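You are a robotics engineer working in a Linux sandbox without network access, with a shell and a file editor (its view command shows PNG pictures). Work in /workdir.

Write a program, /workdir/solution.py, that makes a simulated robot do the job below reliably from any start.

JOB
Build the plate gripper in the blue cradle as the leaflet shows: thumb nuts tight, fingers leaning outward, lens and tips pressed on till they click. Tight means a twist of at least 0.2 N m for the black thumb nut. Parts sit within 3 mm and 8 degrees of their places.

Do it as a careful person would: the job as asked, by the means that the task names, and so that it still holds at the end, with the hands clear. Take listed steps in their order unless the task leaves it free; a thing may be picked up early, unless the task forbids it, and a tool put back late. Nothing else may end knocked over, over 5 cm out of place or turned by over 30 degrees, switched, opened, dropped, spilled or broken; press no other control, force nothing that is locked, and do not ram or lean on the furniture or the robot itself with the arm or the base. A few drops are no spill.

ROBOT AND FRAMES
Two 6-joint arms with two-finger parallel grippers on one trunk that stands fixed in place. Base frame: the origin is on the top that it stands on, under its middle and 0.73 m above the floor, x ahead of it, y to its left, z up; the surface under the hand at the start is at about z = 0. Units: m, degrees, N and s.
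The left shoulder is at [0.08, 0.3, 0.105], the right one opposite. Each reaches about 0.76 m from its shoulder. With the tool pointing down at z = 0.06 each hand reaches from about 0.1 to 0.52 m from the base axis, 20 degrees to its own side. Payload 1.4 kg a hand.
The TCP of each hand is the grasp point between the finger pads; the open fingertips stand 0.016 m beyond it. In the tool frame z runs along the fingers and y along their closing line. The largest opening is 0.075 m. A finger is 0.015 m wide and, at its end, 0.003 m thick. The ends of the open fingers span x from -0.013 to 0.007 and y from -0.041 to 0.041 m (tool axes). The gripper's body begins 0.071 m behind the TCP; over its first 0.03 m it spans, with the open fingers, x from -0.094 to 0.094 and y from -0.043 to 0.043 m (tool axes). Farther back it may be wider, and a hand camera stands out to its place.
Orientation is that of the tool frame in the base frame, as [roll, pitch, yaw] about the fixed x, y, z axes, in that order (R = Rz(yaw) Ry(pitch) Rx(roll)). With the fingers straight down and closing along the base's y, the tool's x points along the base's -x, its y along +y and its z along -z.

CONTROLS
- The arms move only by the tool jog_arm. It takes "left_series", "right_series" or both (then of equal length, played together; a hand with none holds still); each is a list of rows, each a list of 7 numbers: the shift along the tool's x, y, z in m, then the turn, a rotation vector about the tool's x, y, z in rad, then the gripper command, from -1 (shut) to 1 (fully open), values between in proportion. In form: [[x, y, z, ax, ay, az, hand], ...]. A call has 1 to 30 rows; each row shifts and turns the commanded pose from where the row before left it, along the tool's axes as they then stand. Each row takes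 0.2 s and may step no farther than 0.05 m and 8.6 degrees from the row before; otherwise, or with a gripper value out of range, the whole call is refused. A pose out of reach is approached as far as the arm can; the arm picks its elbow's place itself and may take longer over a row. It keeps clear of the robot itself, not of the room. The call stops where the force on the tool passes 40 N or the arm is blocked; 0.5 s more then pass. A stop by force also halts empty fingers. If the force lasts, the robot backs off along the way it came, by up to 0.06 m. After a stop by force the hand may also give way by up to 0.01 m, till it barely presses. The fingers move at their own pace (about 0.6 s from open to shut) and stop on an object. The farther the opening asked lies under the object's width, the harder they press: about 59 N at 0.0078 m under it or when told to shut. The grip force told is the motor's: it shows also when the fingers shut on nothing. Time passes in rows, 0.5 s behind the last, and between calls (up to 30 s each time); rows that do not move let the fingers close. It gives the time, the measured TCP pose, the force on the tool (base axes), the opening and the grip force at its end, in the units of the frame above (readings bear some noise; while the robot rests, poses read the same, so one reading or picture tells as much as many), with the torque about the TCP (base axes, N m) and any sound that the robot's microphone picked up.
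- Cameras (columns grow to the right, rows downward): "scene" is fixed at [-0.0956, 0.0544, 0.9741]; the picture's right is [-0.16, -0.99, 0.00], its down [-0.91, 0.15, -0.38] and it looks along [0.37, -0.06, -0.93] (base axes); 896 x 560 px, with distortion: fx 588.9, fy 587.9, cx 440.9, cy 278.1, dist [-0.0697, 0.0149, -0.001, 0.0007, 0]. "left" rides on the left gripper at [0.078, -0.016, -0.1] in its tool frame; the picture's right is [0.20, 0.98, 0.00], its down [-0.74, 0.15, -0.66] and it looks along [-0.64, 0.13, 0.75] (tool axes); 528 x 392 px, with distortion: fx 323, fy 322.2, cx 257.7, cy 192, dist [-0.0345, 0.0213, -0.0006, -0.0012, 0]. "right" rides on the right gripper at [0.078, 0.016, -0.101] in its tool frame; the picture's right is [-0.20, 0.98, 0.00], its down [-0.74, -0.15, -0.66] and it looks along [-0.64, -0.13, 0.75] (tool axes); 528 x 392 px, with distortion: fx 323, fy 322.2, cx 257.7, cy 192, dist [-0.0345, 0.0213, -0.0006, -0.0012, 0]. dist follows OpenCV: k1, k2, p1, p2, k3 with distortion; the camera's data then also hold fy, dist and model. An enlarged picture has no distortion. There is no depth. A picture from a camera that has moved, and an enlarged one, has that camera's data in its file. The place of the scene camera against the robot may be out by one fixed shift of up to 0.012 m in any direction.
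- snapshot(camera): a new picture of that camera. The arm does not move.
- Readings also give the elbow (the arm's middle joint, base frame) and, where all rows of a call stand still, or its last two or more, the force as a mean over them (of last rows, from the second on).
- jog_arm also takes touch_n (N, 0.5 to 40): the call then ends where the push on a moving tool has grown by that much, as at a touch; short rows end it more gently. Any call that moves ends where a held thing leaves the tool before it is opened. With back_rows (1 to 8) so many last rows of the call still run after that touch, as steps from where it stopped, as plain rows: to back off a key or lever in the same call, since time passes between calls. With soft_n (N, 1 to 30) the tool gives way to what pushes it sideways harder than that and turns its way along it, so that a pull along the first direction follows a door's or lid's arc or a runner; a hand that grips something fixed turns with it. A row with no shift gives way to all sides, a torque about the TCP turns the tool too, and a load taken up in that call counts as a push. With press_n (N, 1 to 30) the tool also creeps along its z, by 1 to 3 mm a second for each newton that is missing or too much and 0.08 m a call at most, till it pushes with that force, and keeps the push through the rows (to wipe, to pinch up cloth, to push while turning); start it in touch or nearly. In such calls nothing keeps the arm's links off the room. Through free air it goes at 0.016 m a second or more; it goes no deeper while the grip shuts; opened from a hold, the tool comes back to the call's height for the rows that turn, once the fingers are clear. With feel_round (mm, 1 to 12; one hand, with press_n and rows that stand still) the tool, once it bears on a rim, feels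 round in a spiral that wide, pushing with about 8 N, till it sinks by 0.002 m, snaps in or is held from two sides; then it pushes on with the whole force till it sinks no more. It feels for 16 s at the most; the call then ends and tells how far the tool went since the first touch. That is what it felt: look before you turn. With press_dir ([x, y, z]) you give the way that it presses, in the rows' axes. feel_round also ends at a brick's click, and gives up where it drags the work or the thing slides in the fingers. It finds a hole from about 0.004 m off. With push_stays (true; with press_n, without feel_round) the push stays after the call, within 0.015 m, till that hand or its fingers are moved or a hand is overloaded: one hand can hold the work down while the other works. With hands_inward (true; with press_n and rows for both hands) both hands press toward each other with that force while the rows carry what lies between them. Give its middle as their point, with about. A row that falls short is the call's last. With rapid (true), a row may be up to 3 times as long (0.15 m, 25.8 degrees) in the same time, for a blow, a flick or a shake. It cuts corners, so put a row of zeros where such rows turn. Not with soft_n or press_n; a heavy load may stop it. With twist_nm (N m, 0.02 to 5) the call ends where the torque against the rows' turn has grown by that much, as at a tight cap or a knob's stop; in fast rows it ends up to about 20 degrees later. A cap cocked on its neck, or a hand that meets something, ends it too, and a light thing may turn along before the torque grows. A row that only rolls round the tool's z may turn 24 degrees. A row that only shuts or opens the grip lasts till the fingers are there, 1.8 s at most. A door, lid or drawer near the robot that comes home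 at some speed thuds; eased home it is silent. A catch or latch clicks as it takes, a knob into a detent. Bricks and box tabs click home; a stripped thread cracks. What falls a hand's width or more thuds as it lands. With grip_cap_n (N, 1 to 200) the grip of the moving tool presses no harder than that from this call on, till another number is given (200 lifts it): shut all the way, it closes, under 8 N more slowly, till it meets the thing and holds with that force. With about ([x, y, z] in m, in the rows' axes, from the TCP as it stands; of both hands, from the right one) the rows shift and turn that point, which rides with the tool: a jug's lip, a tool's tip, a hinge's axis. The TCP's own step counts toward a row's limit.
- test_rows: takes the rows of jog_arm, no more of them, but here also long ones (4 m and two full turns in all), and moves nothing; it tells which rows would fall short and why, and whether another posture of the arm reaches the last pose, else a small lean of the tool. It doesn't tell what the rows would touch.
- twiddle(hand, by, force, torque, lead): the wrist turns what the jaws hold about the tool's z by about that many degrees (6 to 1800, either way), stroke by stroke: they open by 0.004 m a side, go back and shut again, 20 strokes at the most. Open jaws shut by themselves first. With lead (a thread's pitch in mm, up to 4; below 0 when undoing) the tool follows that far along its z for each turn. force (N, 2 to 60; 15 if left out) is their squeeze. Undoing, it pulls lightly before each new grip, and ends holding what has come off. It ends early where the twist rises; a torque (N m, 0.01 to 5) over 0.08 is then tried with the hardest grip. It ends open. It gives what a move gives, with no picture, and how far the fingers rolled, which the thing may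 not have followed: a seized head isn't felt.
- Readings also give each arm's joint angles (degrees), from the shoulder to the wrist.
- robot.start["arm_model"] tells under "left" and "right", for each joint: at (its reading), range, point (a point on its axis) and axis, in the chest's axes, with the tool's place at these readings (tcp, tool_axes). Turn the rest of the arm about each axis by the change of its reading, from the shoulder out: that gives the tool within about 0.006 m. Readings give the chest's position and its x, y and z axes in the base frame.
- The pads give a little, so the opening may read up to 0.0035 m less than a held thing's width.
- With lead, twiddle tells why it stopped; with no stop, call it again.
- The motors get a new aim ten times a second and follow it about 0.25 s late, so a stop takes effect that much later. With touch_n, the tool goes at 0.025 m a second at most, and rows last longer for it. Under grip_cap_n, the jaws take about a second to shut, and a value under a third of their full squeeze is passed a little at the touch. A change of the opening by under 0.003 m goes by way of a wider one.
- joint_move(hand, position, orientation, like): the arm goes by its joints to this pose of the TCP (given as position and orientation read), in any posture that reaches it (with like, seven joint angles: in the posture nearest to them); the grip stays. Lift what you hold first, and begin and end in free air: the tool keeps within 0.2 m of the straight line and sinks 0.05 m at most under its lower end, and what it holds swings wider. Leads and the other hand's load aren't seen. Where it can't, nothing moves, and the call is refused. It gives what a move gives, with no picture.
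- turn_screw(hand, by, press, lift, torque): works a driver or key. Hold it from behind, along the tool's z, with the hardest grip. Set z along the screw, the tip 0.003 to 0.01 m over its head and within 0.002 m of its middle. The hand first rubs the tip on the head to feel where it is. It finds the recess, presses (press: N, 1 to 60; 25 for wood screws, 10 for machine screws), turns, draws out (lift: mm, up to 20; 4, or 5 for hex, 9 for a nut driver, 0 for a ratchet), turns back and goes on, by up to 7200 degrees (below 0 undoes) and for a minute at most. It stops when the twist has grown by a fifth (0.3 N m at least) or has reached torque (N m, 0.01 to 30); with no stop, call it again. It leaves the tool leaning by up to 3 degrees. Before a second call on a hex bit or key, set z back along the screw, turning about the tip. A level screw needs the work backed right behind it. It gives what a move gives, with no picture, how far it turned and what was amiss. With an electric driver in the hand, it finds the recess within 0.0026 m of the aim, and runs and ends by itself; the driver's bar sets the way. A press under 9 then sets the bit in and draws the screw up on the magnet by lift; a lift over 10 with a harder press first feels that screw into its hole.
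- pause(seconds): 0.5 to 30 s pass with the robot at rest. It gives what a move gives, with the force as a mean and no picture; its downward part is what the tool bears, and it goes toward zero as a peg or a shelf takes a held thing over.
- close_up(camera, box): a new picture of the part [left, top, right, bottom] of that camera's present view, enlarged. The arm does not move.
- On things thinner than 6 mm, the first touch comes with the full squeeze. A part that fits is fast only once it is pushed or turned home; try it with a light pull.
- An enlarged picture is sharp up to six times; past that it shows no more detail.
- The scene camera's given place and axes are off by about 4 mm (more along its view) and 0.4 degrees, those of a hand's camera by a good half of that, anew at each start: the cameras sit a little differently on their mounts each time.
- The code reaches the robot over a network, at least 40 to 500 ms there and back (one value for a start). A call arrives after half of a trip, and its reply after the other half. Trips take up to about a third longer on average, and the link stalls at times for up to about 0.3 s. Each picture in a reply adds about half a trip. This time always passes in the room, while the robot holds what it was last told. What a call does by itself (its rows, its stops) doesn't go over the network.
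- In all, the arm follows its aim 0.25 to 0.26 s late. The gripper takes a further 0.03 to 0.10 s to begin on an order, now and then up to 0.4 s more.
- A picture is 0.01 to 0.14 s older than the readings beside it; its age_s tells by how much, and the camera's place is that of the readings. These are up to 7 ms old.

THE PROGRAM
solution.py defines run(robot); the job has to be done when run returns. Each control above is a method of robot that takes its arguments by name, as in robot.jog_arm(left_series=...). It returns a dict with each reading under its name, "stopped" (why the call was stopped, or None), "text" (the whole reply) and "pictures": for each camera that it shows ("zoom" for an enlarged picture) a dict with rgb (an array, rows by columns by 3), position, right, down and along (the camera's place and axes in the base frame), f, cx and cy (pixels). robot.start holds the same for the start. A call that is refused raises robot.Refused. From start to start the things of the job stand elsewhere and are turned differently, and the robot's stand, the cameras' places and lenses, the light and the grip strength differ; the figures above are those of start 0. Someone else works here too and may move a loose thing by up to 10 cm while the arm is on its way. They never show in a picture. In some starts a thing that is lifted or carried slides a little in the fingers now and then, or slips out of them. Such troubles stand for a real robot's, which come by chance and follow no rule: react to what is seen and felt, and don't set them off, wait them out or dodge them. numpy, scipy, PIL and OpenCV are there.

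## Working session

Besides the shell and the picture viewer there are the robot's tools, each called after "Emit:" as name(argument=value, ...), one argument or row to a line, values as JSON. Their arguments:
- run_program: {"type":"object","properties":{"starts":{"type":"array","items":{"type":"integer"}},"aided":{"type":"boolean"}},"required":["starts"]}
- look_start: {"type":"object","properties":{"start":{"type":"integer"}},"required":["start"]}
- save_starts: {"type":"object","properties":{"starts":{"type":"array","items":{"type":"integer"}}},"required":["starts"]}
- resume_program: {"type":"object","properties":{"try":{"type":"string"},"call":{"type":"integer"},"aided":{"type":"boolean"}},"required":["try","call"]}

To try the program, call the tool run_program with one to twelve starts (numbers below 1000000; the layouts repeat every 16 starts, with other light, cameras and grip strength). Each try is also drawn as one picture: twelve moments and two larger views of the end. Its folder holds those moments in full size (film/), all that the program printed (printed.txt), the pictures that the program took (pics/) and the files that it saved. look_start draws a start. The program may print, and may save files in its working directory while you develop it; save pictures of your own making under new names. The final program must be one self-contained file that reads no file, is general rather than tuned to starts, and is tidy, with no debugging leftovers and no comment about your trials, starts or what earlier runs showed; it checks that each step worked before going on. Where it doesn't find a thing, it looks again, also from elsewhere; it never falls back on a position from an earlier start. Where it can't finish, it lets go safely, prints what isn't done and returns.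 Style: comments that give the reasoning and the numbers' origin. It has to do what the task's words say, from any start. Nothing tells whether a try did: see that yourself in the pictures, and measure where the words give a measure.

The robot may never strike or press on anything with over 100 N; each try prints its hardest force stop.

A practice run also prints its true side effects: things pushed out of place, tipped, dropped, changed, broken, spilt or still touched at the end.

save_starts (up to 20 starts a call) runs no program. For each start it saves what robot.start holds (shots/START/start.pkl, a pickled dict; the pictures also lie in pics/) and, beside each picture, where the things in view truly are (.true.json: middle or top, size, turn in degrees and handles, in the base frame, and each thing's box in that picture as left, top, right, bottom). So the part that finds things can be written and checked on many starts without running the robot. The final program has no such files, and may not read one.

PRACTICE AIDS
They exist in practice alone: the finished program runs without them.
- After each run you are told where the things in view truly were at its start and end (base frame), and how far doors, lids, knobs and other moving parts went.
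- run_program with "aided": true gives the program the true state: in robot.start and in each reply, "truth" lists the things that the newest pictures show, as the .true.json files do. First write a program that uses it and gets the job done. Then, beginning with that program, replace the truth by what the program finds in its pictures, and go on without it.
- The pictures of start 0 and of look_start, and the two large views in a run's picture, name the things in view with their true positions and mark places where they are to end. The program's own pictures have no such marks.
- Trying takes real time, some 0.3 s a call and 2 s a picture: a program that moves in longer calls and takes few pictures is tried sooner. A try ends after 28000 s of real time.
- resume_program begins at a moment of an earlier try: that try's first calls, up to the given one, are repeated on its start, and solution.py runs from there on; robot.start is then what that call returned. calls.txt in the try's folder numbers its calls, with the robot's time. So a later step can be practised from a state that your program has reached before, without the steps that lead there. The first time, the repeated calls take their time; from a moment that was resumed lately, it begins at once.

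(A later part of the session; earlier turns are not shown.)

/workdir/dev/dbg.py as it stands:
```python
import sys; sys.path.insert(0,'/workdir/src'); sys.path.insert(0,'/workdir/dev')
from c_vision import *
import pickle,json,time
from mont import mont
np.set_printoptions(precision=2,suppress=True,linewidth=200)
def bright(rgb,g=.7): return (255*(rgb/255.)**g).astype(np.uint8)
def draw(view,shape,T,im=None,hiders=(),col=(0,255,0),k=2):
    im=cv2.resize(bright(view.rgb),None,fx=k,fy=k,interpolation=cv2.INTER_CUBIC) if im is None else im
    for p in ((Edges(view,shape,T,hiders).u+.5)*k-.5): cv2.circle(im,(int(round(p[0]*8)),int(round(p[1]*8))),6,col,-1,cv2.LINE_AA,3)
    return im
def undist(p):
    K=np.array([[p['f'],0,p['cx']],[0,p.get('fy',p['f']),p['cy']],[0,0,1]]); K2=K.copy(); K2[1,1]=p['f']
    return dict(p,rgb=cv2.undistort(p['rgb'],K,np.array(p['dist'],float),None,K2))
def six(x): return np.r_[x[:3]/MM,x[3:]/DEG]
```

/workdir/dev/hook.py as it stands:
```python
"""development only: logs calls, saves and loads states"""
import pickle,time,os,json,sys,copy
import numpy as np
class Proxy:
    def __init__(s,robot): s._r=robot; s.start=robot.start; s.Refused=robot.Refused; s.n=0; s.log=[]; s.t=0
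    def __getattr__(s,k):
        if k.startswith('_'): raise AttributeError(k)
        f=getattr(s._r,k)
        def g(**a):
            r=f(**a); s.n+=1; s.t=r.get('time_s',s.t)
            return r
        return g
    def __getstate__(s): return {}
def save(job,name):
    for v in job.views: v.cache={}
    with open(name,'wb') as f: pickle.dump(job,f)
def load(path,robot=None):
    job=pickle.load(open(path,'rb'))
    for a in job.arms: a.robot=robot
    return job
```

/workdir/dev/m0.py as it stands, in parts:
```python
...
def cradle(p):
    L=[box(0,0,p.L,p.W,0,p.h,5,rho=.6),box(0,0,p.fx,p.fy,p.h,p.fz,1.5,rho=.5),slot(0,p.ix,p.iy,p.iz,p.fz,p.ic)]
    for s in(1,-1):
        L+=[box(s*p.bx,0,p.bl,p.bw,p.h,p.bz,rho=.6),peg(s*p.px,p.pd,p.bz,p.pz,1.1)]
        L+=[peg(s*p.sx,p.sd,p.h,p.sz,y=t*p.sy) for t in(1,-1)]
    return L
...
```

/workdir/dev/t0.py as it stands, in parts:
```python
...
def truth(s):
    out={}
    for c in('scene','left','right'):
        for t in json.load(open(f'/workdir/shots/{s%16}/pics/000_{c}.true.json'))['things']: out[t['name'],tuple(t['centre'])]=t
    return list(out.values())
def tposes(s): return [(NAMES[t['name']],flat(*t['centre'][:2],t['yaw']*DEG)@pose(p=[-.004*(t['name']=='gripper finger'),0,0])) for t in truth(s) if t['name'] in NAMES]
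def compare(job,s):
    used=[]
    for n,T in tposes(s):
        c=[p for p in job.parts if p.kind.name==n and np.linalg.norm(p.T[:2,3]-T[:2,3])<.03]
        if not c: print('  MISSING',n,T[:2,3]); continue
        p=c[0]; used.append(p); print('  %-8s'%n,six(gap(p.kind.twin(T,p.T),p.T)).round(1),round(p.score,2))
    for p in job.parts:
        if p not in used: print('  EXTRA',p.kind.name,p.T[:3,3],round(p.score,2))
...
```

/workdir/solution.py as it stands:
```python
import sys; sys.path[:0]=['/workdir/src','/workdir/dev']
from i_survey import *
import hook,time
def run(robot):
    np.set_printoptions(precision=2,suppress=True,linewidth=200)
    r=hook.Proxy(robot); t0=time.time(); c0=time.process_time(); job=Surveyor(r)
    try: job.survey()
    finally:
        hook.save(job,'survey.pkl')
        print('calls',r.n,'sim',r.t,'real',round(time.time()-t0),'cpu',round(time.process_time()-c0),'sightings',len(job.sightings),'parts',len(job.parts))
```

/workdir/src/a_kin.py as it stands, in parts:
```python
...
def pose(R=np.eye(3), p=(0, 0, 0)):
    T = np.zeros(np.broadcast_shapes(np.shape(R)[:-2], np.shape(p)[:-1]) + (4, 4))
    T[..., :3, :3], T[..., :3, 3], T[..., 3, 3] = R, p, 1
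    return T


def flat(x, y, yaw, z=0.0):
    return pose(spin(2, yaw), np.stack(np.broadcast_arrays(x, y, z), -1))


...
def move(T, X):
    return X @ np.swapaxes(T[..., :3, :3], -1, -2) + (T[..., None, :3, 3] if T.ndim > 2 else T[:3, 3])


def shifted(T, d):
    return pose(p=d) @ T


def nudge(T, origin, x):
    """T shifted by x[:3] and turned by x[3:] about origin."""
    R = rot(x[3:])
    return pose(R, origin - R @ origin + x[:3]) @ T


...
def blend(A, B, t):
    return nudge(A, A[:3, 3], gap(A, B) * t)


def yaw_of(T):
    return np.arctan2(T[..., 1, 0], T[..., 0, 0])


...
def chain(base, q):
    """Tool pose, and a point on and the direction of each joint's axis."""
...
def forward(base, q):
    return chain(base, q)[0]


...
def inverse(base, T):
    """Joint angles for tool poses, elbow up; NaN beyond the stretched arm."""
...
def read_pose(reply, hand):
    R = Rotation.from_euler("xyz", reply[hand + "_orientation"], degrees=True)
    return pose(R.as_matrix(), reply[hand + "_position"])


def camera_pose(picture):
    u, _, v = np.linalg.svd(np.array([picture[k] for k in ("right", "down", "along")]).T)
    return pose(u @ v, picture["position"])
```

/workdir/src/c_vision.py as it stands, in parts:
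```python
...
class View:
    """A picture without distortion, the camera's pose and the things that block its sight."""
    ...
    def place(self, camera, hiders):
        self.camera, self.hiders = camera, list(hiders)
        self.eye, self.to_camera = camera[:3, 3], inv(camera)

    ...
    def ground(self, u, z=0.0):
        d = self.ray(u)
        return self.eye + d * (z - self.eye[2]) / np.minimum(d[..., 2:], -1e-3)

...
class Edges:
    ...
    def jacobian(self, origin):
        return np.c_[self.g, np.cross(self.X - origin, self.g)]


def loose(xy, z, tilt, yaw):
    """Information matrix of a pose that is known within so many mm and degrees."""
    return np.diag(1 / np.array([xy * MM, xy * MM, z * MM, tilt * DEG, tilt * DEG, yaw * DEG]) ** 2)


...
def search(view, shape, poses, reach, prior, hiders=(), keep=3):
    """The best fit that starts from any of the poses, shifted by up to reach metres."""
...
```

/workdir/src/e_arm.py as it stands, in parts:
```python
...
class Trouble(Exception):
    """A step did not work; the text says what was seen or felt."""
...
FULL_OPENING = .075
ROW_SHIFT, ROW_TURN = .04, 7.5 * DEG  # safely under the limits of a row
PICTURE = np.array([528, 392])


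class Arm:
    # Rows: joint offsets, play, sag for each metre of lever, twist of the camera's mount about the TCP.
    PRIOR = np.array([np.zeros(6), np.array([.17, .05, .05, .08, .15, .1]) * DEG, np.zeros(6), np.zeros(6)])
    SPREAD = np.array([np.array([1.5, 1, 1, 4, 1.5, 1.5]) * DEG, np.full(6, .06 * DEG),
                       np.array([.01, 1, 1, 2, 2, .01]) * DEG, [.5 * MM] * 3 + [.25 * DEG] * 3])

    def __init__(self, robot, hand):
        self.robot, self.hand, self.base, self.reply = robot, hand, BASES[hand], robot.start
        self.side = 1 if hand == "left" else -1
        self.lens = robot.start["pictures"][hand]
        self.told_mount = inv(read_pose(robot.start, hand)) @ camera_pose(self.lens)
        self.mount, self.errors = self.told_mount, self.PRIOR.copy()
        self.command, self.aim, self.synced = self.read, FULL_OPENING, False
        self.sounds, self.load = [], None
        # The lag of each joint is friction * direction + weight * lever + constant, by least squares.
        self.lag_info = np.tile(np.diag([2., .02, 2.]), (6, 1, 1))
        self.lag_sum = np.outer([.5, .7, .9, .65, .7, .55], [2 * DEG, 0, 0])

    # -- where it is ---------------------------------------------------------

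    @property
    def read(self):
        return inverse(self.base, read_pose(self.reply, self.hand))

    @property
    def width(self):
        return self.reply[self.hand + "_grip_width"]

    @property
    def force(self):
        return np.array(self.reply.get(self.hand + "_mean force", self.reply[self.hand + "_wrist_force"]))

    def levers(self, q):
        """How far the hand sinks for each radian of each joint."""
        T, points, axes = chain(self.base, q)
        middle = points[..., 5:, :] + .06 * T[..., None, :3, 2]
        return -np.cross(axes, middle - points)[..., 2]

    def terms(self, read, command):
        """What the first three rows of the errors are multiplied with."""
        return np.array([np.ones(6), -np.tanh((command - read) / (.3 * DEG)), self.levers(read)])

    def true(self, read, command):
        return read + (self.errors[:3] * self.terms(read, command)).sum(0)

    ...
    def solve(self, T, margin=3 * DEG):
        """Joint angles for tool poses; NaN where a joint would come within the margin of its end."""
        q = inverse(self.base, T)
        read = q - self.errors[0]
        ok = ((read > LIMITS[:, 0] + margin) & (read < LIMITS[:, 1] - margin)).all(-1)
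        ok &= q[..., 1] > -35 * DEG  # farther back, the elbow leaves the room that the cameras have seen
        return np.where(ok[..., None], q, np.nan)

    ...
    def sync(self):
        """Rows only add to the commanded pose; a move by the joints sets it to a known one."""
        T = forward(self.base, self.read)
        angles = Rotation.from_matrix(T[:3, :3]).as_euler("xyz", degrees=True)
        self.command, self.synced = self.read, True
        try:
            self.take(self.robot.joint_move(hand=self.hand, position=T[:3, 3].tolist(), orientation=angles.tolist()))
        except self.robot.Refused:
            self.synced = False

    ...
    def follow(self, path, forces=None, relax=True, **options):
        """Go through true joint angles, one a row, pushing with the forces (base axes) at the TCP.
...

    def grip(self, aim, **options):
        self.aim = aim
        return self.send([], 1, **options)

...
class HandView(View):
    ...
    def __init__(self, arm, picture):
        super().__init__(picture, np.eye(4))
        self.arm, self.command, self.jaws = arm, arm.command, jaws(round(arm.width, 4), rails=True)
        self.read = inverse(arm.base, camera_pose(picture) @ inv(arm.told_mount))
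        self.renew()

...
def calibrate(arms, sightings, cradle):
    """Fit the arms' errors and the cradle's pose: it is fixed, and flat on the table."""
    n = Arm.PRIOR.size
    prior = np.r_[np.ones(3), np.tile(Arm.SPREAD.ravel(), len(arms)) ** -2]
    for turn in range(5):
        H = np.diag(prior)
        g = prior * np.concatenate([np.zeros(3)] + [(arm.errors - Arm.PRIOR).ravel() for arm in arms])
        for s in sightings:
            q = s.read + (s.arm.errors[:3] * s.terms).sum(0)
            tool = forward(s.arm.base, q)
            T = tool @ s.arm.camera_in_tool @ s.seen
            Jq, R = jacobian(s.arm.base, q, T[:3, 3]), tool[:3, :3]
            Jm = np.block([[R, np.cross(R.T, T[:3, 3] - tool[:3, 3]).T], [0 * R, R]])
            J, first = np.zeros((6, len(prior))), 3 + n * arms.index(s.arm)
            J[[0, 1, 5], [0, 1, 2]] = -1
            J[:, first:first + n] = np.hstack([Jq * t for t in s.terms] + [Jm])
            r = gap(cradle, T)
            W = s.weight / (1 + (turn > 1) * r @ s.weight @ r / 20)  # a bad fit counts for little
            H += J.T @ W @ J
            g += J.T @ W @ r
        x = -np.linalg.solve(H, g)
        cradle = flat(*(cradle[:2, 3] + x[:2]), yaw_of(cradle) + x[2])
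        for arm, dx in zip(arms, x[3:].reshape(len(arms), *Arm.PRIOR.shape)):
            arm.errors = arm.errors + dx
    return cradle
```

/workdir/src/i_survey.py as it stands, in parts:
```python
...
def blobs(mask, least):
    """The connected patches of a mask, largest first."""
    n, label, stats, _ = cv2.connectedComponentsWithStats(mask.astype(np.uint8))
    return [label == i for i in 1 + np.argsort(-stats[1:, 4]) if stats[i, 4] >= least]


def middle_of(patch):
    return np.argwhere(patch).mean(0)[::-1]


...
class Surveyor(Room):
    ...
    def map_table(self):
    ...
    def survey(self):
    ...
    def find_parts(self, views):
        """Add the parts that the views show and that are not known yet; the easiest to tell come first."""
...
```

View /workdir/pics/m0.png

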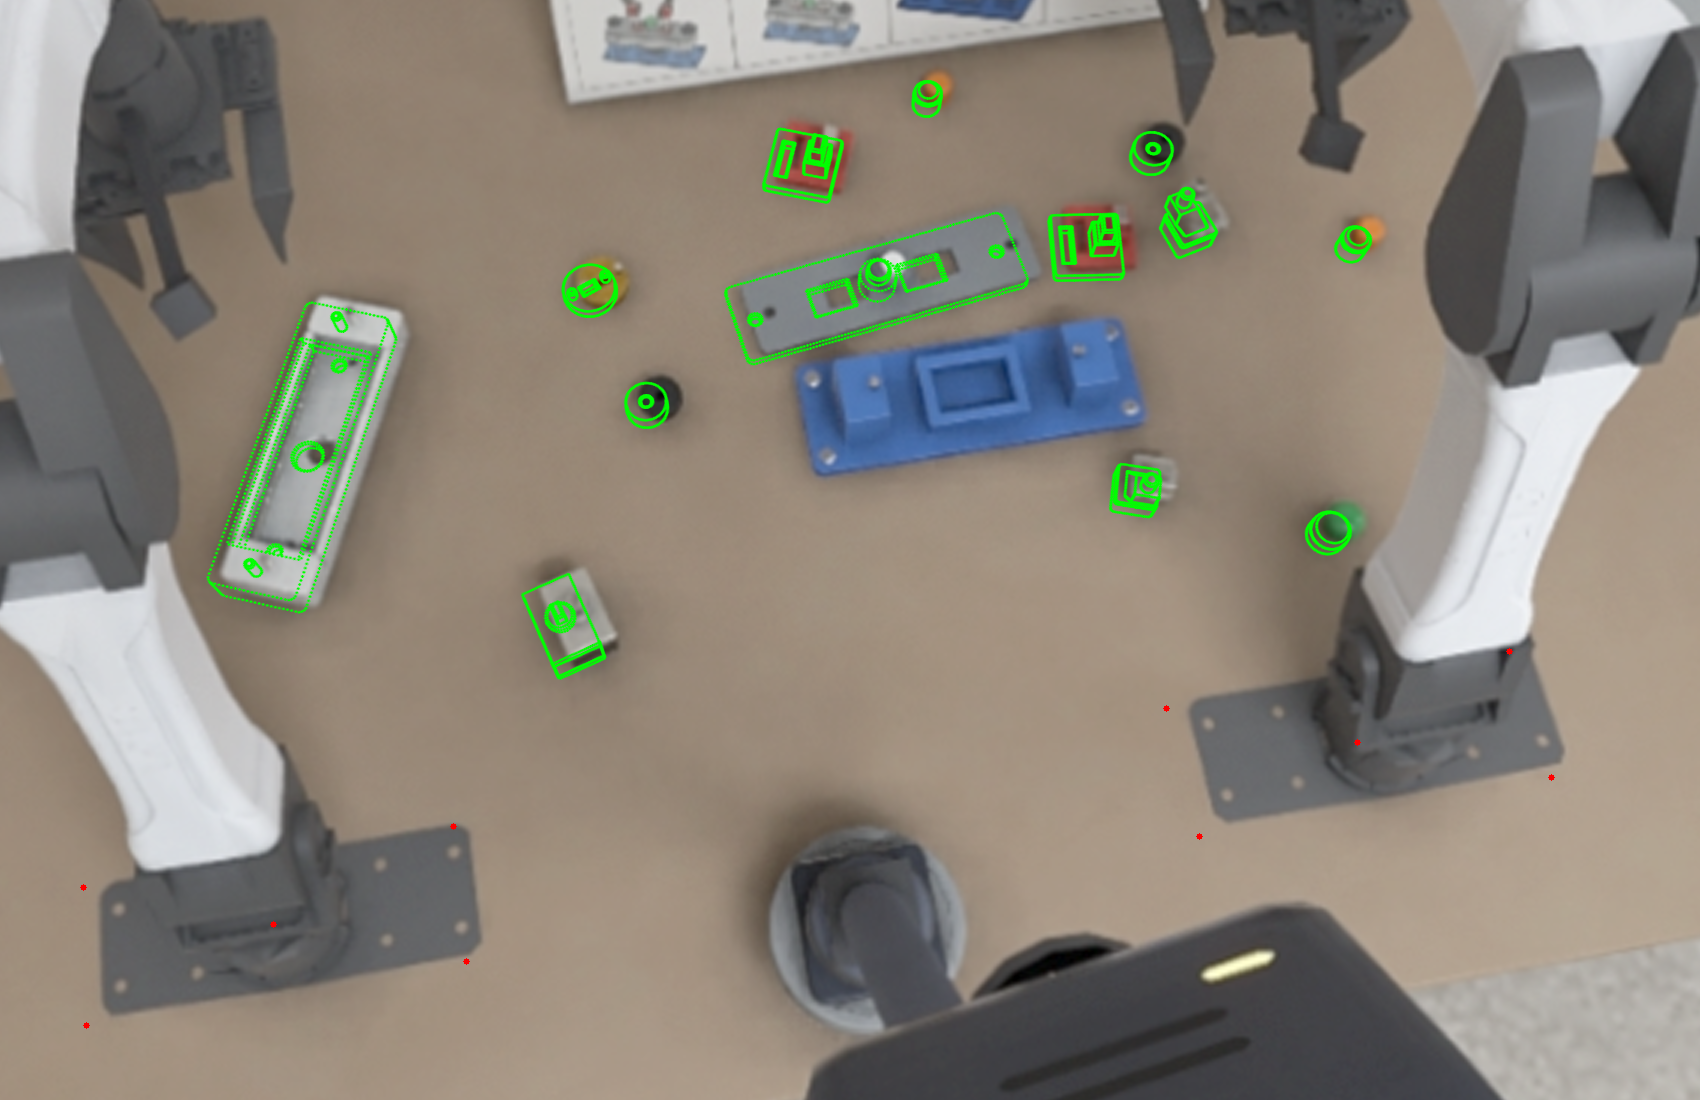

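```bash
cd /workdir/dev; cat > t3.py <<'E'
from t0 import *
a=cv2.imread('/workdir/shots/0/pics/000_scene.png');b=cv2.imread('/workdir/runs/011_start0/pics/000_scene.png')
print(np.abs(a.astype(int)-b).mean())
S=pickle.load(open('/workdir/shots/0/start.pkl','rb'))
p=undist(S['pictures']['scene']); v=View(p,camera_pose(p))
body=[(SHAPES[n],T) for n,T in tposes(0)]
T,sc,H=fit([v],body,pose(p=[.003,-.008,0]),loose(20,20,1,1),(8,5,3,2,1.3,.9)); print(six(gap(np.eye(4),T)),sc)
v.place(inv(T)@v.camera,[])
job=hook.load('../runs/011_start0/survey.pkl')
C,sc,H=search(v,CRADLE,[job.cradle],.03,loose(30,.1,.1,5)); print(C[:3,3]/MM,yaw_of(C)/DEG,sc,job.cradle[:3,3]/MM)
for nm,pts in (('L',[(105,888),(463,826),(478,942),(108,1015)]),('R',[(1188,703),(1228,822),(1565,755)])):
    print(nm,[(v.ground((np.array(u)+[550,400])/3-.5,.002)[:2]/MM).round(0) for u in pts])
print(v.ground((np.array([868,932])+[550,400])/3-.5,.03))
for h in BASES:
    p=undist(S['pictures'][h]); w=View(p,camera_pose(p)); 
    print(h,[t['name'] for t in json.load(open(f'/workdir/shots/0/pics/000_{h}.true.json'))['things']])
E
python t3.py
```

```text
0.0
[  2.04 -10.42   2.03   0.13  -0.17   0.3 ] 0.5293875805589833
[ 294.79 -119.89    0.  ] 90.07175039337675 0.6490600943759076 [ 311.36 -115.64    0.  ]
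L [array([ 93., 397.]), array([ 93., 204.]), array([ 31., 203.]), array([ 27., 397.])]
R [array([  93., -202.]), array([  26., -206.]), array([  30., -400.])]
[-0.   -0.    0.03]
left ['drive motor', 'gripper housing', 'crank disc', 'gripper cover', 'jaw slider', 'gripper finger', 'jaw slider', 'gripper finger', 'lamp lens', 'black thumb nut', 'finger tip', 'black thumb nut', 'finger tip', 'leaflet']
right ['drive motor', 'gripper housing', 'crank disc', 'gripper cover', 'jaw slider', 'gripper finger', 'jaw slider', 'gripper finger', 'lamp lens', 'black thumb nut', 'finger tip', 'black thumb nut', 'finger tip', 'leaflet']
```

```bash
cd /workdir/dev; cat > t4.py <<'E'
from t0 import *
from scipy.optimize import least_squares
job=hook.load('../runs/011_start0/survey.pkl')
for a in job.arms: print(a.read/DEG, a.reply[a.hand+'_joint angles'], a.reply[a.hand+'_elbow'], chain(a.base,a.read)[1][2])
C=flat(.2948,-.1199,90.07*DEG)
for mode in ('none','base','read','tool'):
  for a in job.arms:
    S=[s for s in job.sightings if s.arm is a]
    def res(x):
        e=x[:24].reshape(4,6)*Arm.SPREAD+Arm.PRIOR; c=x[24:]*.02; out=[x]
        for s in S:
            q=s.read
            if mode=='read': q=inverse(a.base,shifted(forward(a.base,q),c))
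            tool=forward(a.base+c*(mode=='base'),q+(e[:3]*s.terms).sum(0))
            if mode=='tool': tool=tool@pose(p=c)
            T=tool@nudge(a.mount,np.zeros(3),e[3])@s.seen
            out.append(np.linalg.cholesky(s.weight).T@gap(C,T))
        return np.concatenate(out)
    r=least_squares(res,np.zeros(27),loss='soft_l1',f_scale=3); e=r.x[:24].reshape(4,6)*Arm.SPREAD+Arm.PRIOR
    q0=inverse(a.base,read_pose(pickle.load(open('/workdir/shots/0/start.pkl','rb')),a.hand))
    d=forward(a.base,q0+e[0]+e[2]*a.levers(q0))[:3,3]-forward(a.base,q0)[:3,3]
    print(mode,a.hand,'cost %.0f'%r.cost,len(S)*6,'c',r.x[24:]*20,'home err',d/MM,'off',e[0]/DEG,'sag',e[2]/DEG,'play',e[1]/DEG,six(e[3]))
E
python t4.py
```

```text
[ 35.11 -15.36 107.91  84.15   0.12   0.31] [-35.0, -15.4, 0.0, 108.0, 84.1, 89.9, -0.3] [0.0164, 0.2724, 0.3605] [0.02 0.27 0.36]
[-35.03 -14.83 107.61  84.22   0.02   0.47] [-35.1, -14.8, 0.0, 107.6, 84.3, 90.0, 0.5] [0.0213, -0.2751, 0.3642] [ 0.02 -0.27  0.36]
none left cost 104 54 c [0. 0. 0.] home err [ 3.85 -6.69 -0.81] off [-0.74 -1.85  1.12 -2.02  0.14 -2.4 ] sag [ 0.    2.8  -0.08  0.17  1.78  0.  ] play [ 0.14 -0.04  0.03 -0.    0.15  0.08] [-0.74  0.19 -0.37  0.05  0.08 -0.1 ]
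none right cost 661 60 c [0. 0. 0.] home err [  9.96  18.77 -15.76] off [ 3.15 -5.18  4.41 -6.38  0.82  2.43] sag [-0.   12.35 -1.35 -0.5   4.18 -0.  ] play [ 0.28  0.07  0.02  0.05 -0.12  0.07] [ -2.76  -1.44 -11.46   0.07  -0.33   0.27]
base left cost 18 54 c [-7.71 -0.06 -2.19] home err [ 6.99 -1.21  1.15] off [ 0.11 -0.75 -0.27 -1.48  0.2  -1.6 ] sag [-0.    1.4   0.23  0.67 -0.09  0.  ] play [ 0.11 -0.02  0.05  0.08  0.12  0.08] [-0.38  0.25  0.72 -0.01  0.09 -0.09]
base right cost 58 60 c [-20.36   1.59  -3.94] home err [20.28  0.43  2.66] off [ 0.36 -0.82 -0.59 -4.38  0.64 -0.24] sag [ 0.    0.64  0.1  -1.99 -2.01  0.  ] play [ 0.16  0.03  0.06  0.05 -0.05  0.05] [-1.5  -0.87  0.99  0.1  -0.11  0.14]
read left cost 17 54 c [-7.65 -0.03 -1.79] home err [ 7.   -1.15  0.83] off [ 0.1  -0.77 -0.21 -1.54  0.15 -1.6 ] sag [ 0.    1.46  0.24  0.65 -0.27  0.  ] play [ 0.11 -0.02  0.05  0.08  0.11  0.09] [-0.36  0.27  0.75 -0.02  0.08 -0.09]
read right cost 78 60 c [-18.73   2.55  -2.08] home err [19.01 -0.73  0.78] off [ 0.3  -1.26 -0.11 -4.5   0.91 -0.28] sag [-0.    1.81  0.11 -1.81 -6.59 -0.  ] play [ 0.14  0.01  0.07  0.09 -0.13  0.07] [-1.35 -0.7   0.56  0.09 -0.1   0.11]
tool left cost 102 54 c [-0.94  0.33 -0.85] home err [ 3.98 -6.77 -1.3 ] off [-0.74 -1.83  1.21 -2.14  0.14 -2.44] sag [-0.    2.78 -0.05 -0.16  1.05  0.  ] play [ 0.13 -0.05  0.03 -0.01  0.15  0.07] [-0.    0.   -0.    0.06  0.11 -0.06]
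tool right cost 577 60 c [ -3.29  -1.88 -13.96] home err [ 10.37  19.1  -17.7 ] off [ 3.17 -5.07  5.05 -7.02  0.82  2.64] sag [-0.   11.78 -1.68 -1.9  -0.05  0.  ] play [ 0.23  0.06  0.05  0.05 -0.21  0.06] [-0.   -0.   -0.01  0.06 -0.15  0.06]
```

```bash
cd /workdir; sed -n 1,200p runs/009_start0/solution.py | cut -c1-220 | tail -75; head -c 3500 runs/009_start0/printed.txt; echo; echo ------; head -c 2500 runs/007_start0/printed.txt
```

```text
import sys; sys.path.insert(0,'/workdir/src')
from e_arm import *
import pickle,time
def clean(r): return {k:v for k,v in r.items() if k not in('pictures','text')}
def run(robot):
    A={h:Arm(robot,h) for h in BASES}; log=[]; t0=time.time(); dyn=[]
    def pic(a,tag,box=[0,0,528,392]):
        r=robot.close_up(camera=a.hand,box=box); log.append(dict(h=a.hand,tag=tag,pic=r['pictures']['zoom'],read=clean(a.reply),cmd=a.command))
    for h,a in A.items():
        s=1 if h=='left' else -1; a.opening=0.
        for az in (0,-35,-70,-105,35):
            a.send([np.array([s*az,-15,108,84,0,0])*DEG],2); t1=time.time(); pic(a,az)
            print(h,az,round(t1-t0,1),round(time.time()-t1,1),a.reply['time_s']); t0=time.time()
    if '_start0' in os.getcwd():
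        a=A['right']; off=np.array([1.24,-0.6,0.53,-5.66,0.59,-0.26])*DEG; DOWN=np.diag([-1.,1,-1])
        q=inverse(a.base,pose(spin(2,.6)@DOWN,[.25,-.17,.12]))-off; a.send([q],2)
        for j in (0,3,4,5):
            for d in (-2,0,.3,.6,.9,1.3,2,1.2,.8,.4,0,-.5):
                a.send([q+d*DEG*np.eye(6)[j]],2); pic(a,('play',j,d),[100,0,428,244])
        a.send([np.array([0,-15,108,84,0,0])*DEG])
        for x,y,roll,tilt in((.27,-.36,0,0),(.27,-.36,1.4,0),(.41,-.42,0,.3)):
            R=spin(2,np.arctan2(y+.3,x-.06))@spin(1,-tilt)@spin(2,roll)@DOWN
            for z in (.10,.03,.02,.016,.013,.01,.007,.004,0,-.005,-.012,-.02,-.03,-.012,0,.01,.1):
                a.send([inverse(a.base,pose(R,[x,y,z]))-off],2); dyn.append((a.command,clean(a.reply)))
                print(z,(forward(a.base,a.read+off)[:3,3]*1e3).round(1),a.reply['right_wrist_force'],a.reply['right_ft_torque'])
                if z in(.004,-.02): pic(a,('touch',z),[132,80,396,276])
    pickle.dump((log,dyn,robot.start),open('log.pkl','wb'))
left 0 2.0 1.2 3.1
left -35 1.5 1.7 5.9
left -70 1.9 1.3 8.7
left -105 1.6 1.8 11.6
left 35 3.5 1.5 17.4
right 0 2.3 1.2 21.2
right -35 1.8 1.8 24.1
right -70 1.6 1.4 26.9
right -105 2.0 2.3 29.6
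right 35 3.7 2.1 35.5
0.1 [ 272.1 -359.3  107.4] [0.6, 0.5, 2.1] [-0.05, 0.05, 0.0]
0.03 [ 274.2 -360.8   36.4] [1.4, 1.0, 1.2] [-0.03, 0.07, -0.04]
0.02 [ 274.3 -360.8   25.5] [-0.1, 0.4, -0.7] [-0.01, 0.05, -0.03]
0.016 [ 274.4 -360.8   21.2] [0.7, 0.2, 0.9] [-0.03, 0.03, -0.02]
0.013 [ 274.  -360.6   18. ] [-0.2, -0.9, 1.9] [-0.03, 0.05, -0.02]
0.01 [ 273.5 -360.3   15.1] [-0.2, 0.1, 1.7] [-0.02, 0.04, 0.0]
0.007 [ 273.7 -360.4   14.8] [0.7, 0.0, 8.0] [0.0, 0.0, 0.03]
0.004 [ 273.6 -360.9   14.8] [1.1, -0.6, 9.6] [0.0, 0.03, 0.02]
0 [ 273.7 -361.1   14.8] [1.5, -0.5, 13.6] [-0.01, 0.06, -0.01]
-0.005 [ 273.8 -360.9   14.7] [0.4, -0.2, 18.9] [0.0, 0.06, 0.0]
-0.012 [ 273.8 -361.2   14.7] [1.9, 0.1, 23.6] [-0.04, -0.02, 0.01]
-0.02 [ 270.9 -359.9   11.9] [0.3, -1.3, 29.0] [0.03, -0.01, 0.01]
-0.03 [ 270.9 -360.2   11.9] [-0.3, -0.1, 38.6] [-0.03, -0.06, 0.02]
-0.012 [ 273.7 -361.2   14.8] [0.4, 0.4, 25.2] [0.01, -0.03, 0.04]
0 [ 273.6 -361.1   14.8] [1.8, 0.0, 15.5] [-0.02, -0.04, 0.0]
0.01 [ 273.4 -361.    15. ] [0.8, 0.2, 5.3] [-0.06, -0.04, -0.01]
0.1 [ 266.5 -362.    94.9] [0.3, 0.4, -1.2] [-0.03, -0.06, -0.01]
0.1 [ 274.4 -362.1  100.2] [2.3, -1.1, 1.3] [-0.03, 0.0, -0.01]
0.03 [ 273.5 -362.4   35.5] [0.4, -1.0, 1.4] [-0.06, 0.02, -0.07]
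0.02 [ 273.5 -362.2   25.2] [0.1, -0.8, 1.5] [0.0, 0.03, 0.01]
0.016 [ 273.7 -361.9   21.4] [0.2, -1.2, 1.6] [-0.01, 0.0, -0.02]
0.013 [ 274.  -361.6   18.5] [0.6, -0.2, 1.3] [-0.01, 0.03, -0.02]
0.01 [ 273.9 -361.5   15.1] [0.7, -0.6, 1.3] [-0.05, 0.04, 0.03]
0.007 [ 273.8 -361.4   14.6] [0.6, 0.4, 6.4] [0.0, 0.0, -0.02]
0.004 [ 273.8 -361.7   14.6] [1.0, 1.1, 10.9] [-0.03, 0.0, -0.04]
0 [ 273.9 -361.4   14.6] [-0.9, 1.3, 13.8] [-0.01, 0.0, -0.05]
-0.005 [ 273.9 -361.5   14.5] [0.3, 2.7, 18.8] [0.09, -0.03, -0.01]
-0.012 [ 272.8 -361.9   13.3] [-1.0, 3.3, 25.5] [0.17, -0.17, -0.01]
-0.02 [ 270.9 -361.8   11.4] [-1.5, 4.2, 32.5] [0.31, -0.28, 0.05]
time_s: 174.8
left_position: [0.1977, 0.3982, 0.1656]
left_orientation: [179.8, 3.1, -145.0]
left_wrist_force: [-1.1, 0.9, 0.2]
left_mean force: [-0.4, -0.21, -0.17]
left_ft_torque: [0.02, -0.03, -0.01]
left_grip_width: 0.0
left_finger_force: 40.4
left_joint angles: [-35.3, -14.8, 0.0, 107.7, 84.1, 90.1, -0.3]
left_elbow: [0.0217, 0.2701, 0.3613]
right_position: [0.2524, -0.3637, 0.0163]
right_orientation: [176.4, -2.7, -117.6]
right_wrist_force: [0.6, 1.6, 5.1]
right_mean force: [-2.11, 5.34, 37.86]
right_ft_torque: [0.01, -0.06, -0.01]
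right_grip_width: 0.0002
right_finger_force: 0.0
right_joint angles: [-5.7, -2.6, 0.0, 133.5, 53.4, 91.1, -68.0]
right_elbow: [0.069, -0.3023, 0.3676]
right joints allow a turn about the tool's z of: [200.0, -40.0]
chest position: [0.0, -0.0001, 0.1049]
chest axes: [[1.0, 0.0, 0.0001], [0.0, 1.0, -0.0001], [-0.0001, 0.0001, 1.0]]
stops so far: 1, the hardest at 42 N
stopped in row 3 (right hand): the force on the tool passed its limit at 42 N (the readings are from after the stop); the commanded pose is now the measured one
-0.03 [ 275.  -363.    14.6] [0.6, 1.6, 5.1] [0.01, -0.06, -0.01]
-0.012 [ 265.8 -362.4   23.1] [0.6, 0.4, -1.9] [-0.02, -0.02, -0.01]
0 [ 265.5 -362.3   35.2] [0.4, 0.6, -2.3] [-0.03, 0.01, -0.01]
0.01 [ 265.9 -361.7   44.5] [-0.8, 0.1, -1.2] [-0.07, -0.02, -0.01]
0.1 [ 271.  -360.6  133.8] [-0.1, -0.9, -1.
------
A
[-1.3 -0.6 -1.2] [2.9 2.  2.8] [1.  1.6 1.3] [ 0.7 -0.4  0.2] [-0.5  0.4 -0.2]
[-1.8 -0.9 -1.3] [-0.7 -0.5 -0. ] [ 0.3 -0.7  0.1] [ 0.7  0.3 -0.2] [ 0.2 -0.3  0.2]
[-1.3 -0.4 -0.6] [-0.1 -1.  -0.4] [-0.5  0.  -0.1] [ 0.7 -1.1 -0.2] [-0.4  0.7  0.2]
[ 1.9 -0.1  0.9] [-0.3  0.2 -1.1] [-0.9  0.2  0.3] [-0.1 -0.8  0.5] [-1.   0.9  0.3]
[-0.3  0.8  0.5] [0.2 0.7 0.3] [ 1.2  0.9 -0.2] [ 0.7 -0.9 -0.1] [-0.6  0.2 -0.1]
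[-1.8  1.1 -2.9] [-0.6 -1.5 -2.1] [-0.9 -0.4 -1. ] [2.4 0.3 1.7] [0.9 0.9 3. ]
B
[-0.4 -1.7  0.3] [-0.8 -0.9 -0.9] [-1.  -0.5 -0.8] [-0.5  0.7 -2.1] [-0.2  0.4 -1.9]
[0.1 0.1 1.3] [ 0.7 -0.   0.6] [0.5 0.3 0.2] [0.2 0.4 0.1] [0.7 0.7 0. ]
[-1.4 -0.2  1.2] [1.3 1.4 0.3] [-0.6  0.2 -0.2] [0.8 0.7 0.2] [ 0.5  0.3 -0.1]
[-0.7 -0.1  0.5] [-0.5 -0.8 -1.7] [-0.8 -0.6 -1.5] [-0.7  0.  -1.3] [-0.1 -0.1  0.2]
[0.8 0.3 2. ] [1.6 0.4 0.2] [1.1 0.  0.1] [ 0.2 -0.2 -0.4] [-0.4 -1.5  0.4]
[1.4 0.5 2.3] [0.4 0.4 0.6] [-0.9 -0.3 -0.9] [-0.7 -0.1 -0.1] [-0.2  0.5 -1.6]
D
[ 1.5  1.  -3. ] [ 0.8  0.9 -1.5] [-0.3 -0.3 -1.2] [-0.5  1.8  0.5] [ 1.2 -0.2 -0.3]
[ 0.1 -1.  -0.8] [-1.3 -1.  -1.2] [ 0.4 -0.1  1.1] [-0.9  1.1  2.1] [-1.   0.6  0.5]
[-0.8  0.5  0.7] [-0.1  0.5 -0.2] [ 1.  -2.2 -0.5] [ 0.4 -0.4 -0.1] [-1.3  0.  -1.3]
[1.7 0.7 0.7] [-1.   0.8 -1.2] [ 0.1 -1.5  2. ] [-1.1  0.3  0.8] [ 2.5  0.9 -0.5]
[-0.5 -2.3 -0.6] [-1.5  0.7 -0.6] [-0.5 -0.2 -1.2] [ 1.7  1.1 -0.9] [-0.6 -0.5  1.7]
[ 0.3 -0.3 -0.1] [ 1.  -1.1  1.5] [-1.2  0.3  1.2] [ 0.2  0.6 -0. ] [ 0.7 -1.7  1.8]
E
[ 1.5  1.  -3.5] [1.  0.9 0.3] [-0.4 -0.3 -0.8] [-0.1  0.5  0.6] [-0.2  0.1  0.8]
[ 0.1 -1.1 -0.3] [0.7 0.1 0.3] [-0.5  0.1 -1.5] [-0.2 -0.4 -0.1] [1.3 1.  0.2]
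[-0.  -0.3  0.1] [-0.8 -0.8 -0.9] [0.3 1.3 1.3] [0.9 0.4 0.1] [ 0.3 -0.2 -0.2]
[0.1 0.3 0.3] [ 0.1 -1.3  0.5] [-0.7  0.2  0.1] [0.5 0.8 0. ] [-1.  -0.3 -2.3]
[-0.5 -0.1  0.2] [ 1.3 -0.9  1.6] [-0.6 -0.4 -1.5] [ 0.8  0.3 -0. ] [ 0.  -0.4  0.7]
[-0.4  1.1 -0.9] [ 0.3 -0.3  0.1] [ 0.1 -0.4  0.4] [ 0.  -0.1  0.6] [-0.5  0.5  0.2]
```

```bash
cd /workdir; cat runs/007_start0/solution.py | cut -c1-260 | tail -60; cat dev/j0.py | cut -c1-200
```

```text
import sys; sys.path.insert(0,'/workdir/dev')
from k0 import *
def clean(r): return {k:v for k,v in r.items() if k not in('pictures','truth','text')}
def run(robot):
    np.set_printoptions(precision=1,suppress=True,linewidth=200)
    A={h:Arm(robot,h) for h in('left','right')}; log=[]; rng=np.random.default_rng(1); dyn=[]
    def jm(a,T):
        try:
            a.last=robot.joint_move(hand=a.h,position=[float(x) for x in T[:3,3]],orientation=[float(x) for x in Rot.from_matrix(T[:3,:3]).as_euler('xyz',degrees=True)]); a.cmd=T.copy()
            a.go(still=2); return True
        except robot.Refused as e: print('refused',e); return False
    a=A['right']; b=A['left']
    jm(b,pose(rz(-1.45)@DOWN@rv([0,-.75,0]),[.3,.17,.14]))
    q0=a.k.ik(pose(rz(.6)@DOWN,[0.30,-0.14,0.12]))[0]
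    for roll in np.linspace(-112,112,15):
        q=q0.copy(); q[5]=np.radians(roll); a.go(a.k.fk(q),still=2)
        r=robot.close_up(camera='left',box=[100,20,428,264]); log.append(dict(pic=r['pictures']['zoom'],read=clean(a.last)))
    jm(b,pose(DOWN,[.33,.4,.14]))
    T0=pose(rz(.6)@DOWN,[0.3,-0.12,0.12]); jm(a,T0); w=np.radians([.5,1.2,.85,.7,.75,.65])
    def jq(qs,still=1):
        a.go(*[a.k.fk(q) for q in qs],still=still); q=a.k.ik(a.now(),qs[-1])[0]; dyn.append((np.array(qs),q)); return q
    q=a.k.ik(a.now())[0]
    for mode in 'ABDE':
        print(mode); bias=np.zeros(6)
        for trial in range(6):
            T=T0.copy(); T[:3,3]+=rng.uniform(-.003,.003,3); qt=a.k.ik(T,q)[0]; out=[]; I=np.zeros(6); c=a.k.ik(a.cmd,q)[0]
            for it in range(5):
                e=qt-q
                if mode=='A':
                    far=np.abs(e)>np.radians(.06); same=np.sign(c-q)==np.sign(e)
                    c=np.where(far,np.where(same&(np.abs(c-q)>.6*w),c+1.2*e,qt+np.sign(e)*w*.65),c); q=jq([c])
                if mode=='B':
                    q=jq([qt+bias+w*1.5*(-1)**j*(1-j/10) for j in range(11)]); bias+=.5*(qt-q)
                if mode=='D':
                    s=np.array([1,1,1,-1,1,1]); q=jq([qt+bias-s*w*2,qt+bias-s*w*2,qt+bias,qt+bias+s*w]); bias+=.7*(qt-q)
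                if mode=='E':
                    s=np.array([1,1,1,-1,1,1]); q=jq([qt+bias-s*w*1.7,qt+bias-s*w*1.7]+[qt+bias+s*w*(.0+j/10+.3*(-1)**j*(1-j/10)) for j in range(1,11)]); bias+=.7*(qt-q)
                out.append((a.now()[:3,3]-T[:3,3])*1e3)
            print(*out)
    pickle.dump((log,dyn,robot.start),open('log.pkl','wb'))
from dbg import *
from e_arm import *
log,dyn,S=pickle.load(open('../runs/009_start0/log.pkl','rb'))
b=BASES['right']; M=inv(read_pose(S,'right'))@camera_pose(S['pictures']['right']); off=np.array([1.24,-0.6,0.53,-5.66,0.59,-0.26])*DEG
mount=pose(rot(np.array([-.21,-.05,-.01])*DEG),np.array([-1.24,1.78,-4.47])*MM)
W=flat(.313,-.116,-88.9*DEG)
for l in log:
    if isinstance(l['tag'],tuple) and l['tag'][0]=='play':
        q=inverse(b,camera_pose(l['pic'])@inv(M)); C=forward(b,q+off)@M@mount
        v=View(l['pic'],C,[(jaws(0,True),forward(b,q+off))])
        T,sc,H=fit([v],CRADLE,W,loose(3,3,1,1))
        C2=W@inv(T)@C; qt=inverse(b,C2@inv(M@mount))-off; j=l['tag'][1]
        # single joint estimate
        Jc=jacobian(b,q+off,W[:3,3])[:,j]; d=-(Jc@H@gap(W,T))/(Jc@H@Jc)
        print(l['tag'],'sc %.2f'%sc,'cmd-read %.2f read %.2f true-read %.2f'%((l['cmd'][j]-q[j])/DEG,q[j]/DEG,d/DEG),(l['cmd']-q)/DEG)
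print()
for c,r in dyn[:13]+dyn[17:29]:
    q=inverse(b,read_pose(r,'right')); T=forward(b,q); w=np.r_[r['right_wrist_force'],r['right_ft_torque']]
    print(forward(b,q+off)[:3,3]*1e3,(c-q)/DEG,-jacobian(b,q,T[:3,3]).T@w,w[2])
mont([bright(l['pic']['rgb']) for l in log if isinstance(l['tag'],tuple) and l['tag'][0]=='touch'][:4],'../pics/m0.png',2)
```

```bash
cd /workdir/src; python - <<'E'
import re
s=open('e_arm.py').read()
s=s.replace('''    # Rows: joint offsets, play, sag for each metre of lever, twist of the camera's mount about the TCP.
    PRIOR = np.array([np.zeros(6), np.array([.17, .05, .05, .08, .15, .1]) * DEG, np.zeros(6), np.zeros(6)])
    SPREAD = np.array([np.array([1.5, 1, 1, 4, 1.5, 1.5]) * DEG, np.full(6, .06 * DEG),
                       np.array([.01, 1, 1, 2, 2, .01]) * DEG, [.5 * MM] * 3 + [.25 * DEG] * 3])

    def __init__(self, robot, hand):
        self.robot, self.hand, self.base, self.reply = robot, hand, BASES[hand], robot.start
''','''    # Rows: joint offsets, play, sag for each metre of lever, twist of the camera's mount, shift of the base.
    PRIOR = np.outer([0, 1, 0, 0, 0], np.array([.17, .05, .05, .08, .15, .1]) * DEG)
    SPREAD = np.array([np.array([1.5, 1, 1, 4, 1.5, 1.5]) * DEG, np.full(6, .06 * DEG),
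                       np.array([.01, 1, 1, 2, 2, .01]) * DEG, [.5 * MM] * 3 + [.25 * DEG] * 3, np.full(6, .03)])

    def __init__(self, robot, hand):
        self.robot, self.hand, self.told_base, self.reply = robot, hand, BASES[hand], robot.start
''')
s=s.replace('''        self.command, self.aim, self.synced = self.read, FULL_OPENING, False
        self.sounds, self.load = [], None
''','''        self.command = self.home = self.read
        self.aim, self.synced, self.sounds = FULL_OPENING, False, []
''')
s=s.replace('''    @property
    def read(self):
        return inverse(self.base, read_pose(self.reply, self.hand))
''','''    @property
    def base(self):
        return self.told_base + self.errors[4, :3]

    @property
    def read(self):
        return inverse(self.told_base, read_pose(self.reply, self.hand))
''')
s=s.replace('''        T = forward(self.base, self.read)
        angles''','''        T = forward(self.told_base, self.read)
        angles''')
s=s.replace("self.read = inverse(arm.base, camera_pose(picture)","self.read = inverse(arm.told_base, camera_pose(picture)")
s=s.replace('''            J[:, first:first + n] = np.hstack([Jq * t for t in s.terms] + [Jm])''','''            J[:, first:first + n] = np.hstack([Jq * t for t in s.terms] + [Jm, SHIFT_ONLY])''')
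s=s.replace('''        for s in sightings:
            q = s.read + (s.arm.errors''','''        for i, arm in enumerate(arms):  # at the start the fingertips lie within some 3 mm of their reading
            q, J = arm.true(arm.home, arm.home), np.zeros((3, len(prior)))
            p = forward(arm.base, q)[:3, 3]
            columns = [jacobian(arm.base, q, p) * t for t in arm.terms(arm.home, arm.home)]
            J[:, 3 + n * i:3 + n * (i + 1)] = np.hstack(columns + [0 * SHIFT_ONLY, SHIFT_ONLY])[:3]
            H += J.T @ J / .003 ** 2
            g += J.T @ (p - forward(arm.told_base, arm.home)[:3, 3]) / .003 ** 2
        for s in sightings:
            q = s.read + (s.arm.errors''')
s=s.replace('''PICTURE = np.array([528, 392])
''','''PICTURE = np.array([528, 392])
SHIFT_ONLY = np.diag([1., 1, 1, 0, 0, 0])
''')
s=s.replace('''    def grip(self, aim, **options):''','''    def line(self, T, step=8 * MM):
        """Postures on the straight way to a pose, one a row."""
        start = self.tool
        d = gap(start, T)
        rows = int(max(np.linalg.norm(d[:3]) / step, np.linalg.norm(d[3:]) / (4 * DEG))) + 1
        Q = self.solve(np.array([blend(start, T, (i + 1) / rows) for i in range(rows)]), .5 * DEG)
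        if np.isnan(Q).any():
            raise Trouble("the %s hand cannot reach that far" % self.hand)
        return list(Q)

    def settle(self, T, points, level, height, tries=6):
        """Bring points that ride with the tool to where the pose T has them, within so much level and in height.

        A joint sticks till its command is some tenths of a degree past its sliding friction, so one
        that has not moved is asked for more each time.
        """
        goal, extra = self.line(T)[-1], np.zeros(6)
        for attempt in range(tries + 1):
            off = move(self.tool, points) - move(T, points)
            if np.linalg.norm(off[:, :2], axis=1).max() < level and abs(off[:, 2].mean()) < height:
                return True
            if attempt < tries:
                before = self.q
                self.follow(self.line(T, 4 * MM)[:-1] + [goal + extra])
                left = goal - self.q
                stuck = (np.abs(self.q - before) < .1 * DEG) & (np.abs(left) > .1 * DEG)
                extra = np.where(stuck, extra + np.sign(left) * .15 * DEG, 0)
        return False

    def grip(self, aim, **options):''')
open('e_arm.py','w').write(s)
E
cd ../dev; cat > t5.py <<'E'
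from t0 import *
job=hook.load('../runs/011_start0/survey.pkl')
S=pickle.load(open('/workdir/shots/0/start.pkl','rb'))
for a in job.arms:
    a.told_base=BASES[a.hand]; a.__dict__.pop('base'); a.errors=Arm.PRIOR.copy(); a.home=inverse(a.told_base,read_pose(S,a.hand))
job.cradle=calibrate(job.arms,job.sightings,job.cradle)
job.parts=[]; job.map_table(); 
for v in job.views: v.cache={}
job.find_parts(job.views); compare(job,0)
print(job.cradle[:2,3]/MM,yaw_of(job.cradle)/DEG,job.leaflet[:2,3],yaw_of(job.leaflet)/DEG)
for a in job.arms: print(a.errors[:3]/DEG,six(a.errors[3]),a.errors[4]/MM)
hook.save(job,'/workdir/runs/011_start0/survey2.pkl')
E
python t5.py
```

```text
  motor    [-0.  -1.4 -1.3 -0.4 -0.3 -0. ] 0.72
  housing  [-1.3  0.  -0.5  0.5  0.3  0. ] 0.67
  disc     [-0.5 -0.3 -1.9  0.2  0.3 -0.6] 0.58
  cover    [-1.8  0.6 -0.7  0.1  0.2 -0.2] 0.68
  slider   [ 0.1 -1.5 -0.6 -0.1 -0.1 -0.6] 0.69
  finger   [-0.5 -1.2 -0.4 -0.5 -0.3 -0.8] 0.54
  slider   [-0.8 -1.3  0.5  0.2 -0.1  0.2] 0.6
  finger   [ 1.5 -0.5 -1.2 -0.  -1.  -0.1] 0.55
  MISSING lens [ 0.18 -0.32]
  nut      [-2.5  0.8  0.5 -0.1 -0.2 -0. ] 0.65
  tip      [ 4.5  0.3 -0.5  0.1  0.3 -0. ] 0.57
  nut      [ 0.6 -1.1  0.1  0.2 -0.   0. ] 0.48
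  tip      [ 1.9 -0.5 -0.  -0.1  0.2  0. ] 0.52
[ 295.2  -120.06] 89.99644633367394 [ 0.54 -0.13] 4.0
[[ 0.05 -0.72 -0.29 -1.47  0.2  -1.58]
 [ 0.11 -0.02  0.05  0.08  0.12  0.09]
 [ 0.    1.34  0.23  0.58 -0.2  -0.  ]] [-0.36  0.24  0.68 -0.01  0.09 -0.1 ] [-6.82  0.07 -2.22  0.    0.    0.  ]
[[ 0.21 -0.82 -0.41 -4.49  0.62 -0.32]
 [ 0.2   0.03  0.06  0.04  0.03  0.07]
 [ 0.    0.54 -0.13 -1.18 -1.6  -0.  ]] [-1.38 -0.78  0.87  0.05 -0.12  0.15] [-20.21   1.98  -3.63   0.     0.     0.  ]
```

```bash
cd /workdir/dev; cat > lay.py <<'E'
from t0 import *
import os
class R: pass
def cradles():
    if os.path.exists('/workdir/dev/cradles.pkl'): return pickle.load(open('/workdir/dev/cradles.pkl','rb'))
    out={}
    for s in range(16):
        S=pickle.load(open(f'/workdir/shots/{s}/start.pkl','rb'))
        p=undist(S['pictures']['scene']); v=View(p,camera_pose(p))
        body=[(SHAPES[n],T) for n,T in tposes(s)]
        best=max((fit([v],body,pose(p=[x,y,0]),loose(20,20,1,1),(5,3,2,1.3,.9)) for x in(-.01,0,.01) for y in(-.01,0,.01)),key=lambda f:f[1])
        v.place(inv(best[0])@v.camera,[])
        L=np.log(v.rgb+10.); G=v.ground(np.dstack(np.meshgrid(np.arange(896),np.arange(560))))
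        lf=[t for t in truth(s) if t['name']=='leaflet'][0]; LT=flat(*lf['centre'][:2],lf['yaw']*DEG)
        m=((L[...,2]-L[...,0])>.45)&(G[...,0]>.1)&(G[...,0]<.5)&(abs(G[...,1])<.45)
        sp=v.ground(middle_of(blobs(m,100)[0]),.015)
        C,sc,H=search(v,CRADLE,flat(sp[0],sp[1],np.arange(0,180,5)*DEG),.06,loose(30,.1,.1,5))
        out[s]=flat(C[0,3],C[1,3],yaw_of(C)); print(s,round(best[1],2),round(sc,2),C[:2,3],yaw_of(C)/DEG,lf['centre'],lf['yaw'],lf['size'])
    pickle.dump(out,open('/workdir/dev/cradles.pkl','wb')); return out
if __name__=='__main__': cradles()
E
python lay.py
```

```text
0 0.53 0.65 [ 0.29 -0.12] 90.05912886027278 [0.634, -0.12, 0.133] -90.0 [0.42, 0.193, 0.265]
1 0.46 0.59 [ 0.3  -0.02] 90.02133774858397 [0.634, -0.02, 0.133] -90.0 [0.42, 0.193, 0.265]
2 0.38 0.5 [ 0.3  -0.02] 90.04345551256958 [0.634, -0.02, 0.133] -90.0 [0.42, 0.193, 0.265]
3 0.45 0.39 [ 0.44 -0.23] 134.71550353351282 [0.674, -0.041, 0.133] -47.0 [0.42, 0.193, 0.265]
4 0.42 0.45 [ 0.19 -0.07] 89.98974505242768 [0.525, -0.06, 0.133] -92.0 [0.42, 0.193, 0.265]
5 0.43 0.63 [ 0.3  -0.17] 90.01653266669832 [0.634, -0.17, 0.133] -90.0 [0.42, 0.193, 0.265]
6 0.45 0.53 [ 0.29 -0.02] 89.91464654907686 [0.634, -0.02, 0.133] -90.0 [0.42, 0.193, 0.265]
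7 0.45 0.33 [ 0.29 -0.02] 87.42990379169088 [0.634, -0.02, 0.133] -90.0 [0.42, 0.193, 0.265]
8 0.48 0.55 [ 0.36 -0.16] 135.1042306435341 [0.604, 0.08, 0.133] -45.0 [0.42, 0.193, 0.265]
9 0.42 0.42 [ 0.29 -0.02] 90.16618681536445 [0.634, -0.02, 0.133] -90.0 [0.42, 0.193, 0.265]
10 0.44 0.5 [ 0.29 -0.12] 90.01021884337757 [0.634, -0.12, 0.133] -90.0 [0.42, 0.193, 0.265]
11 0.34 0.63 [0.3  0.08] 89.97387199736791 [0.629, 0.096, 0.133] -89.0 [0.42, 0.193, 0.265]
12 0.43 0.49 [ 0.3  -0.02] 89.88665107929744 [0.629, -0.027, 0.133] -89.0 [0.42, 0.193, 0.265]
13 0.46 0.57 [ 0.36 -0.16] 135.04021944422152 [0.604, 0.08, 0.133] -45.0 [0.42, 0.193, 0.265]
14 0.4 0.57 [ 0.29 -0.22] 89.99163013371113 [0.634, -0.22, 0.133] -90.0 [0.42, 0.193, 0.265]
15 0.51 0.7 [ 0.3  -0.02] 90.01279543742297 [0.607, -0.013, 0.133] -87.0 [0.42, 0.193, 0.265]
```

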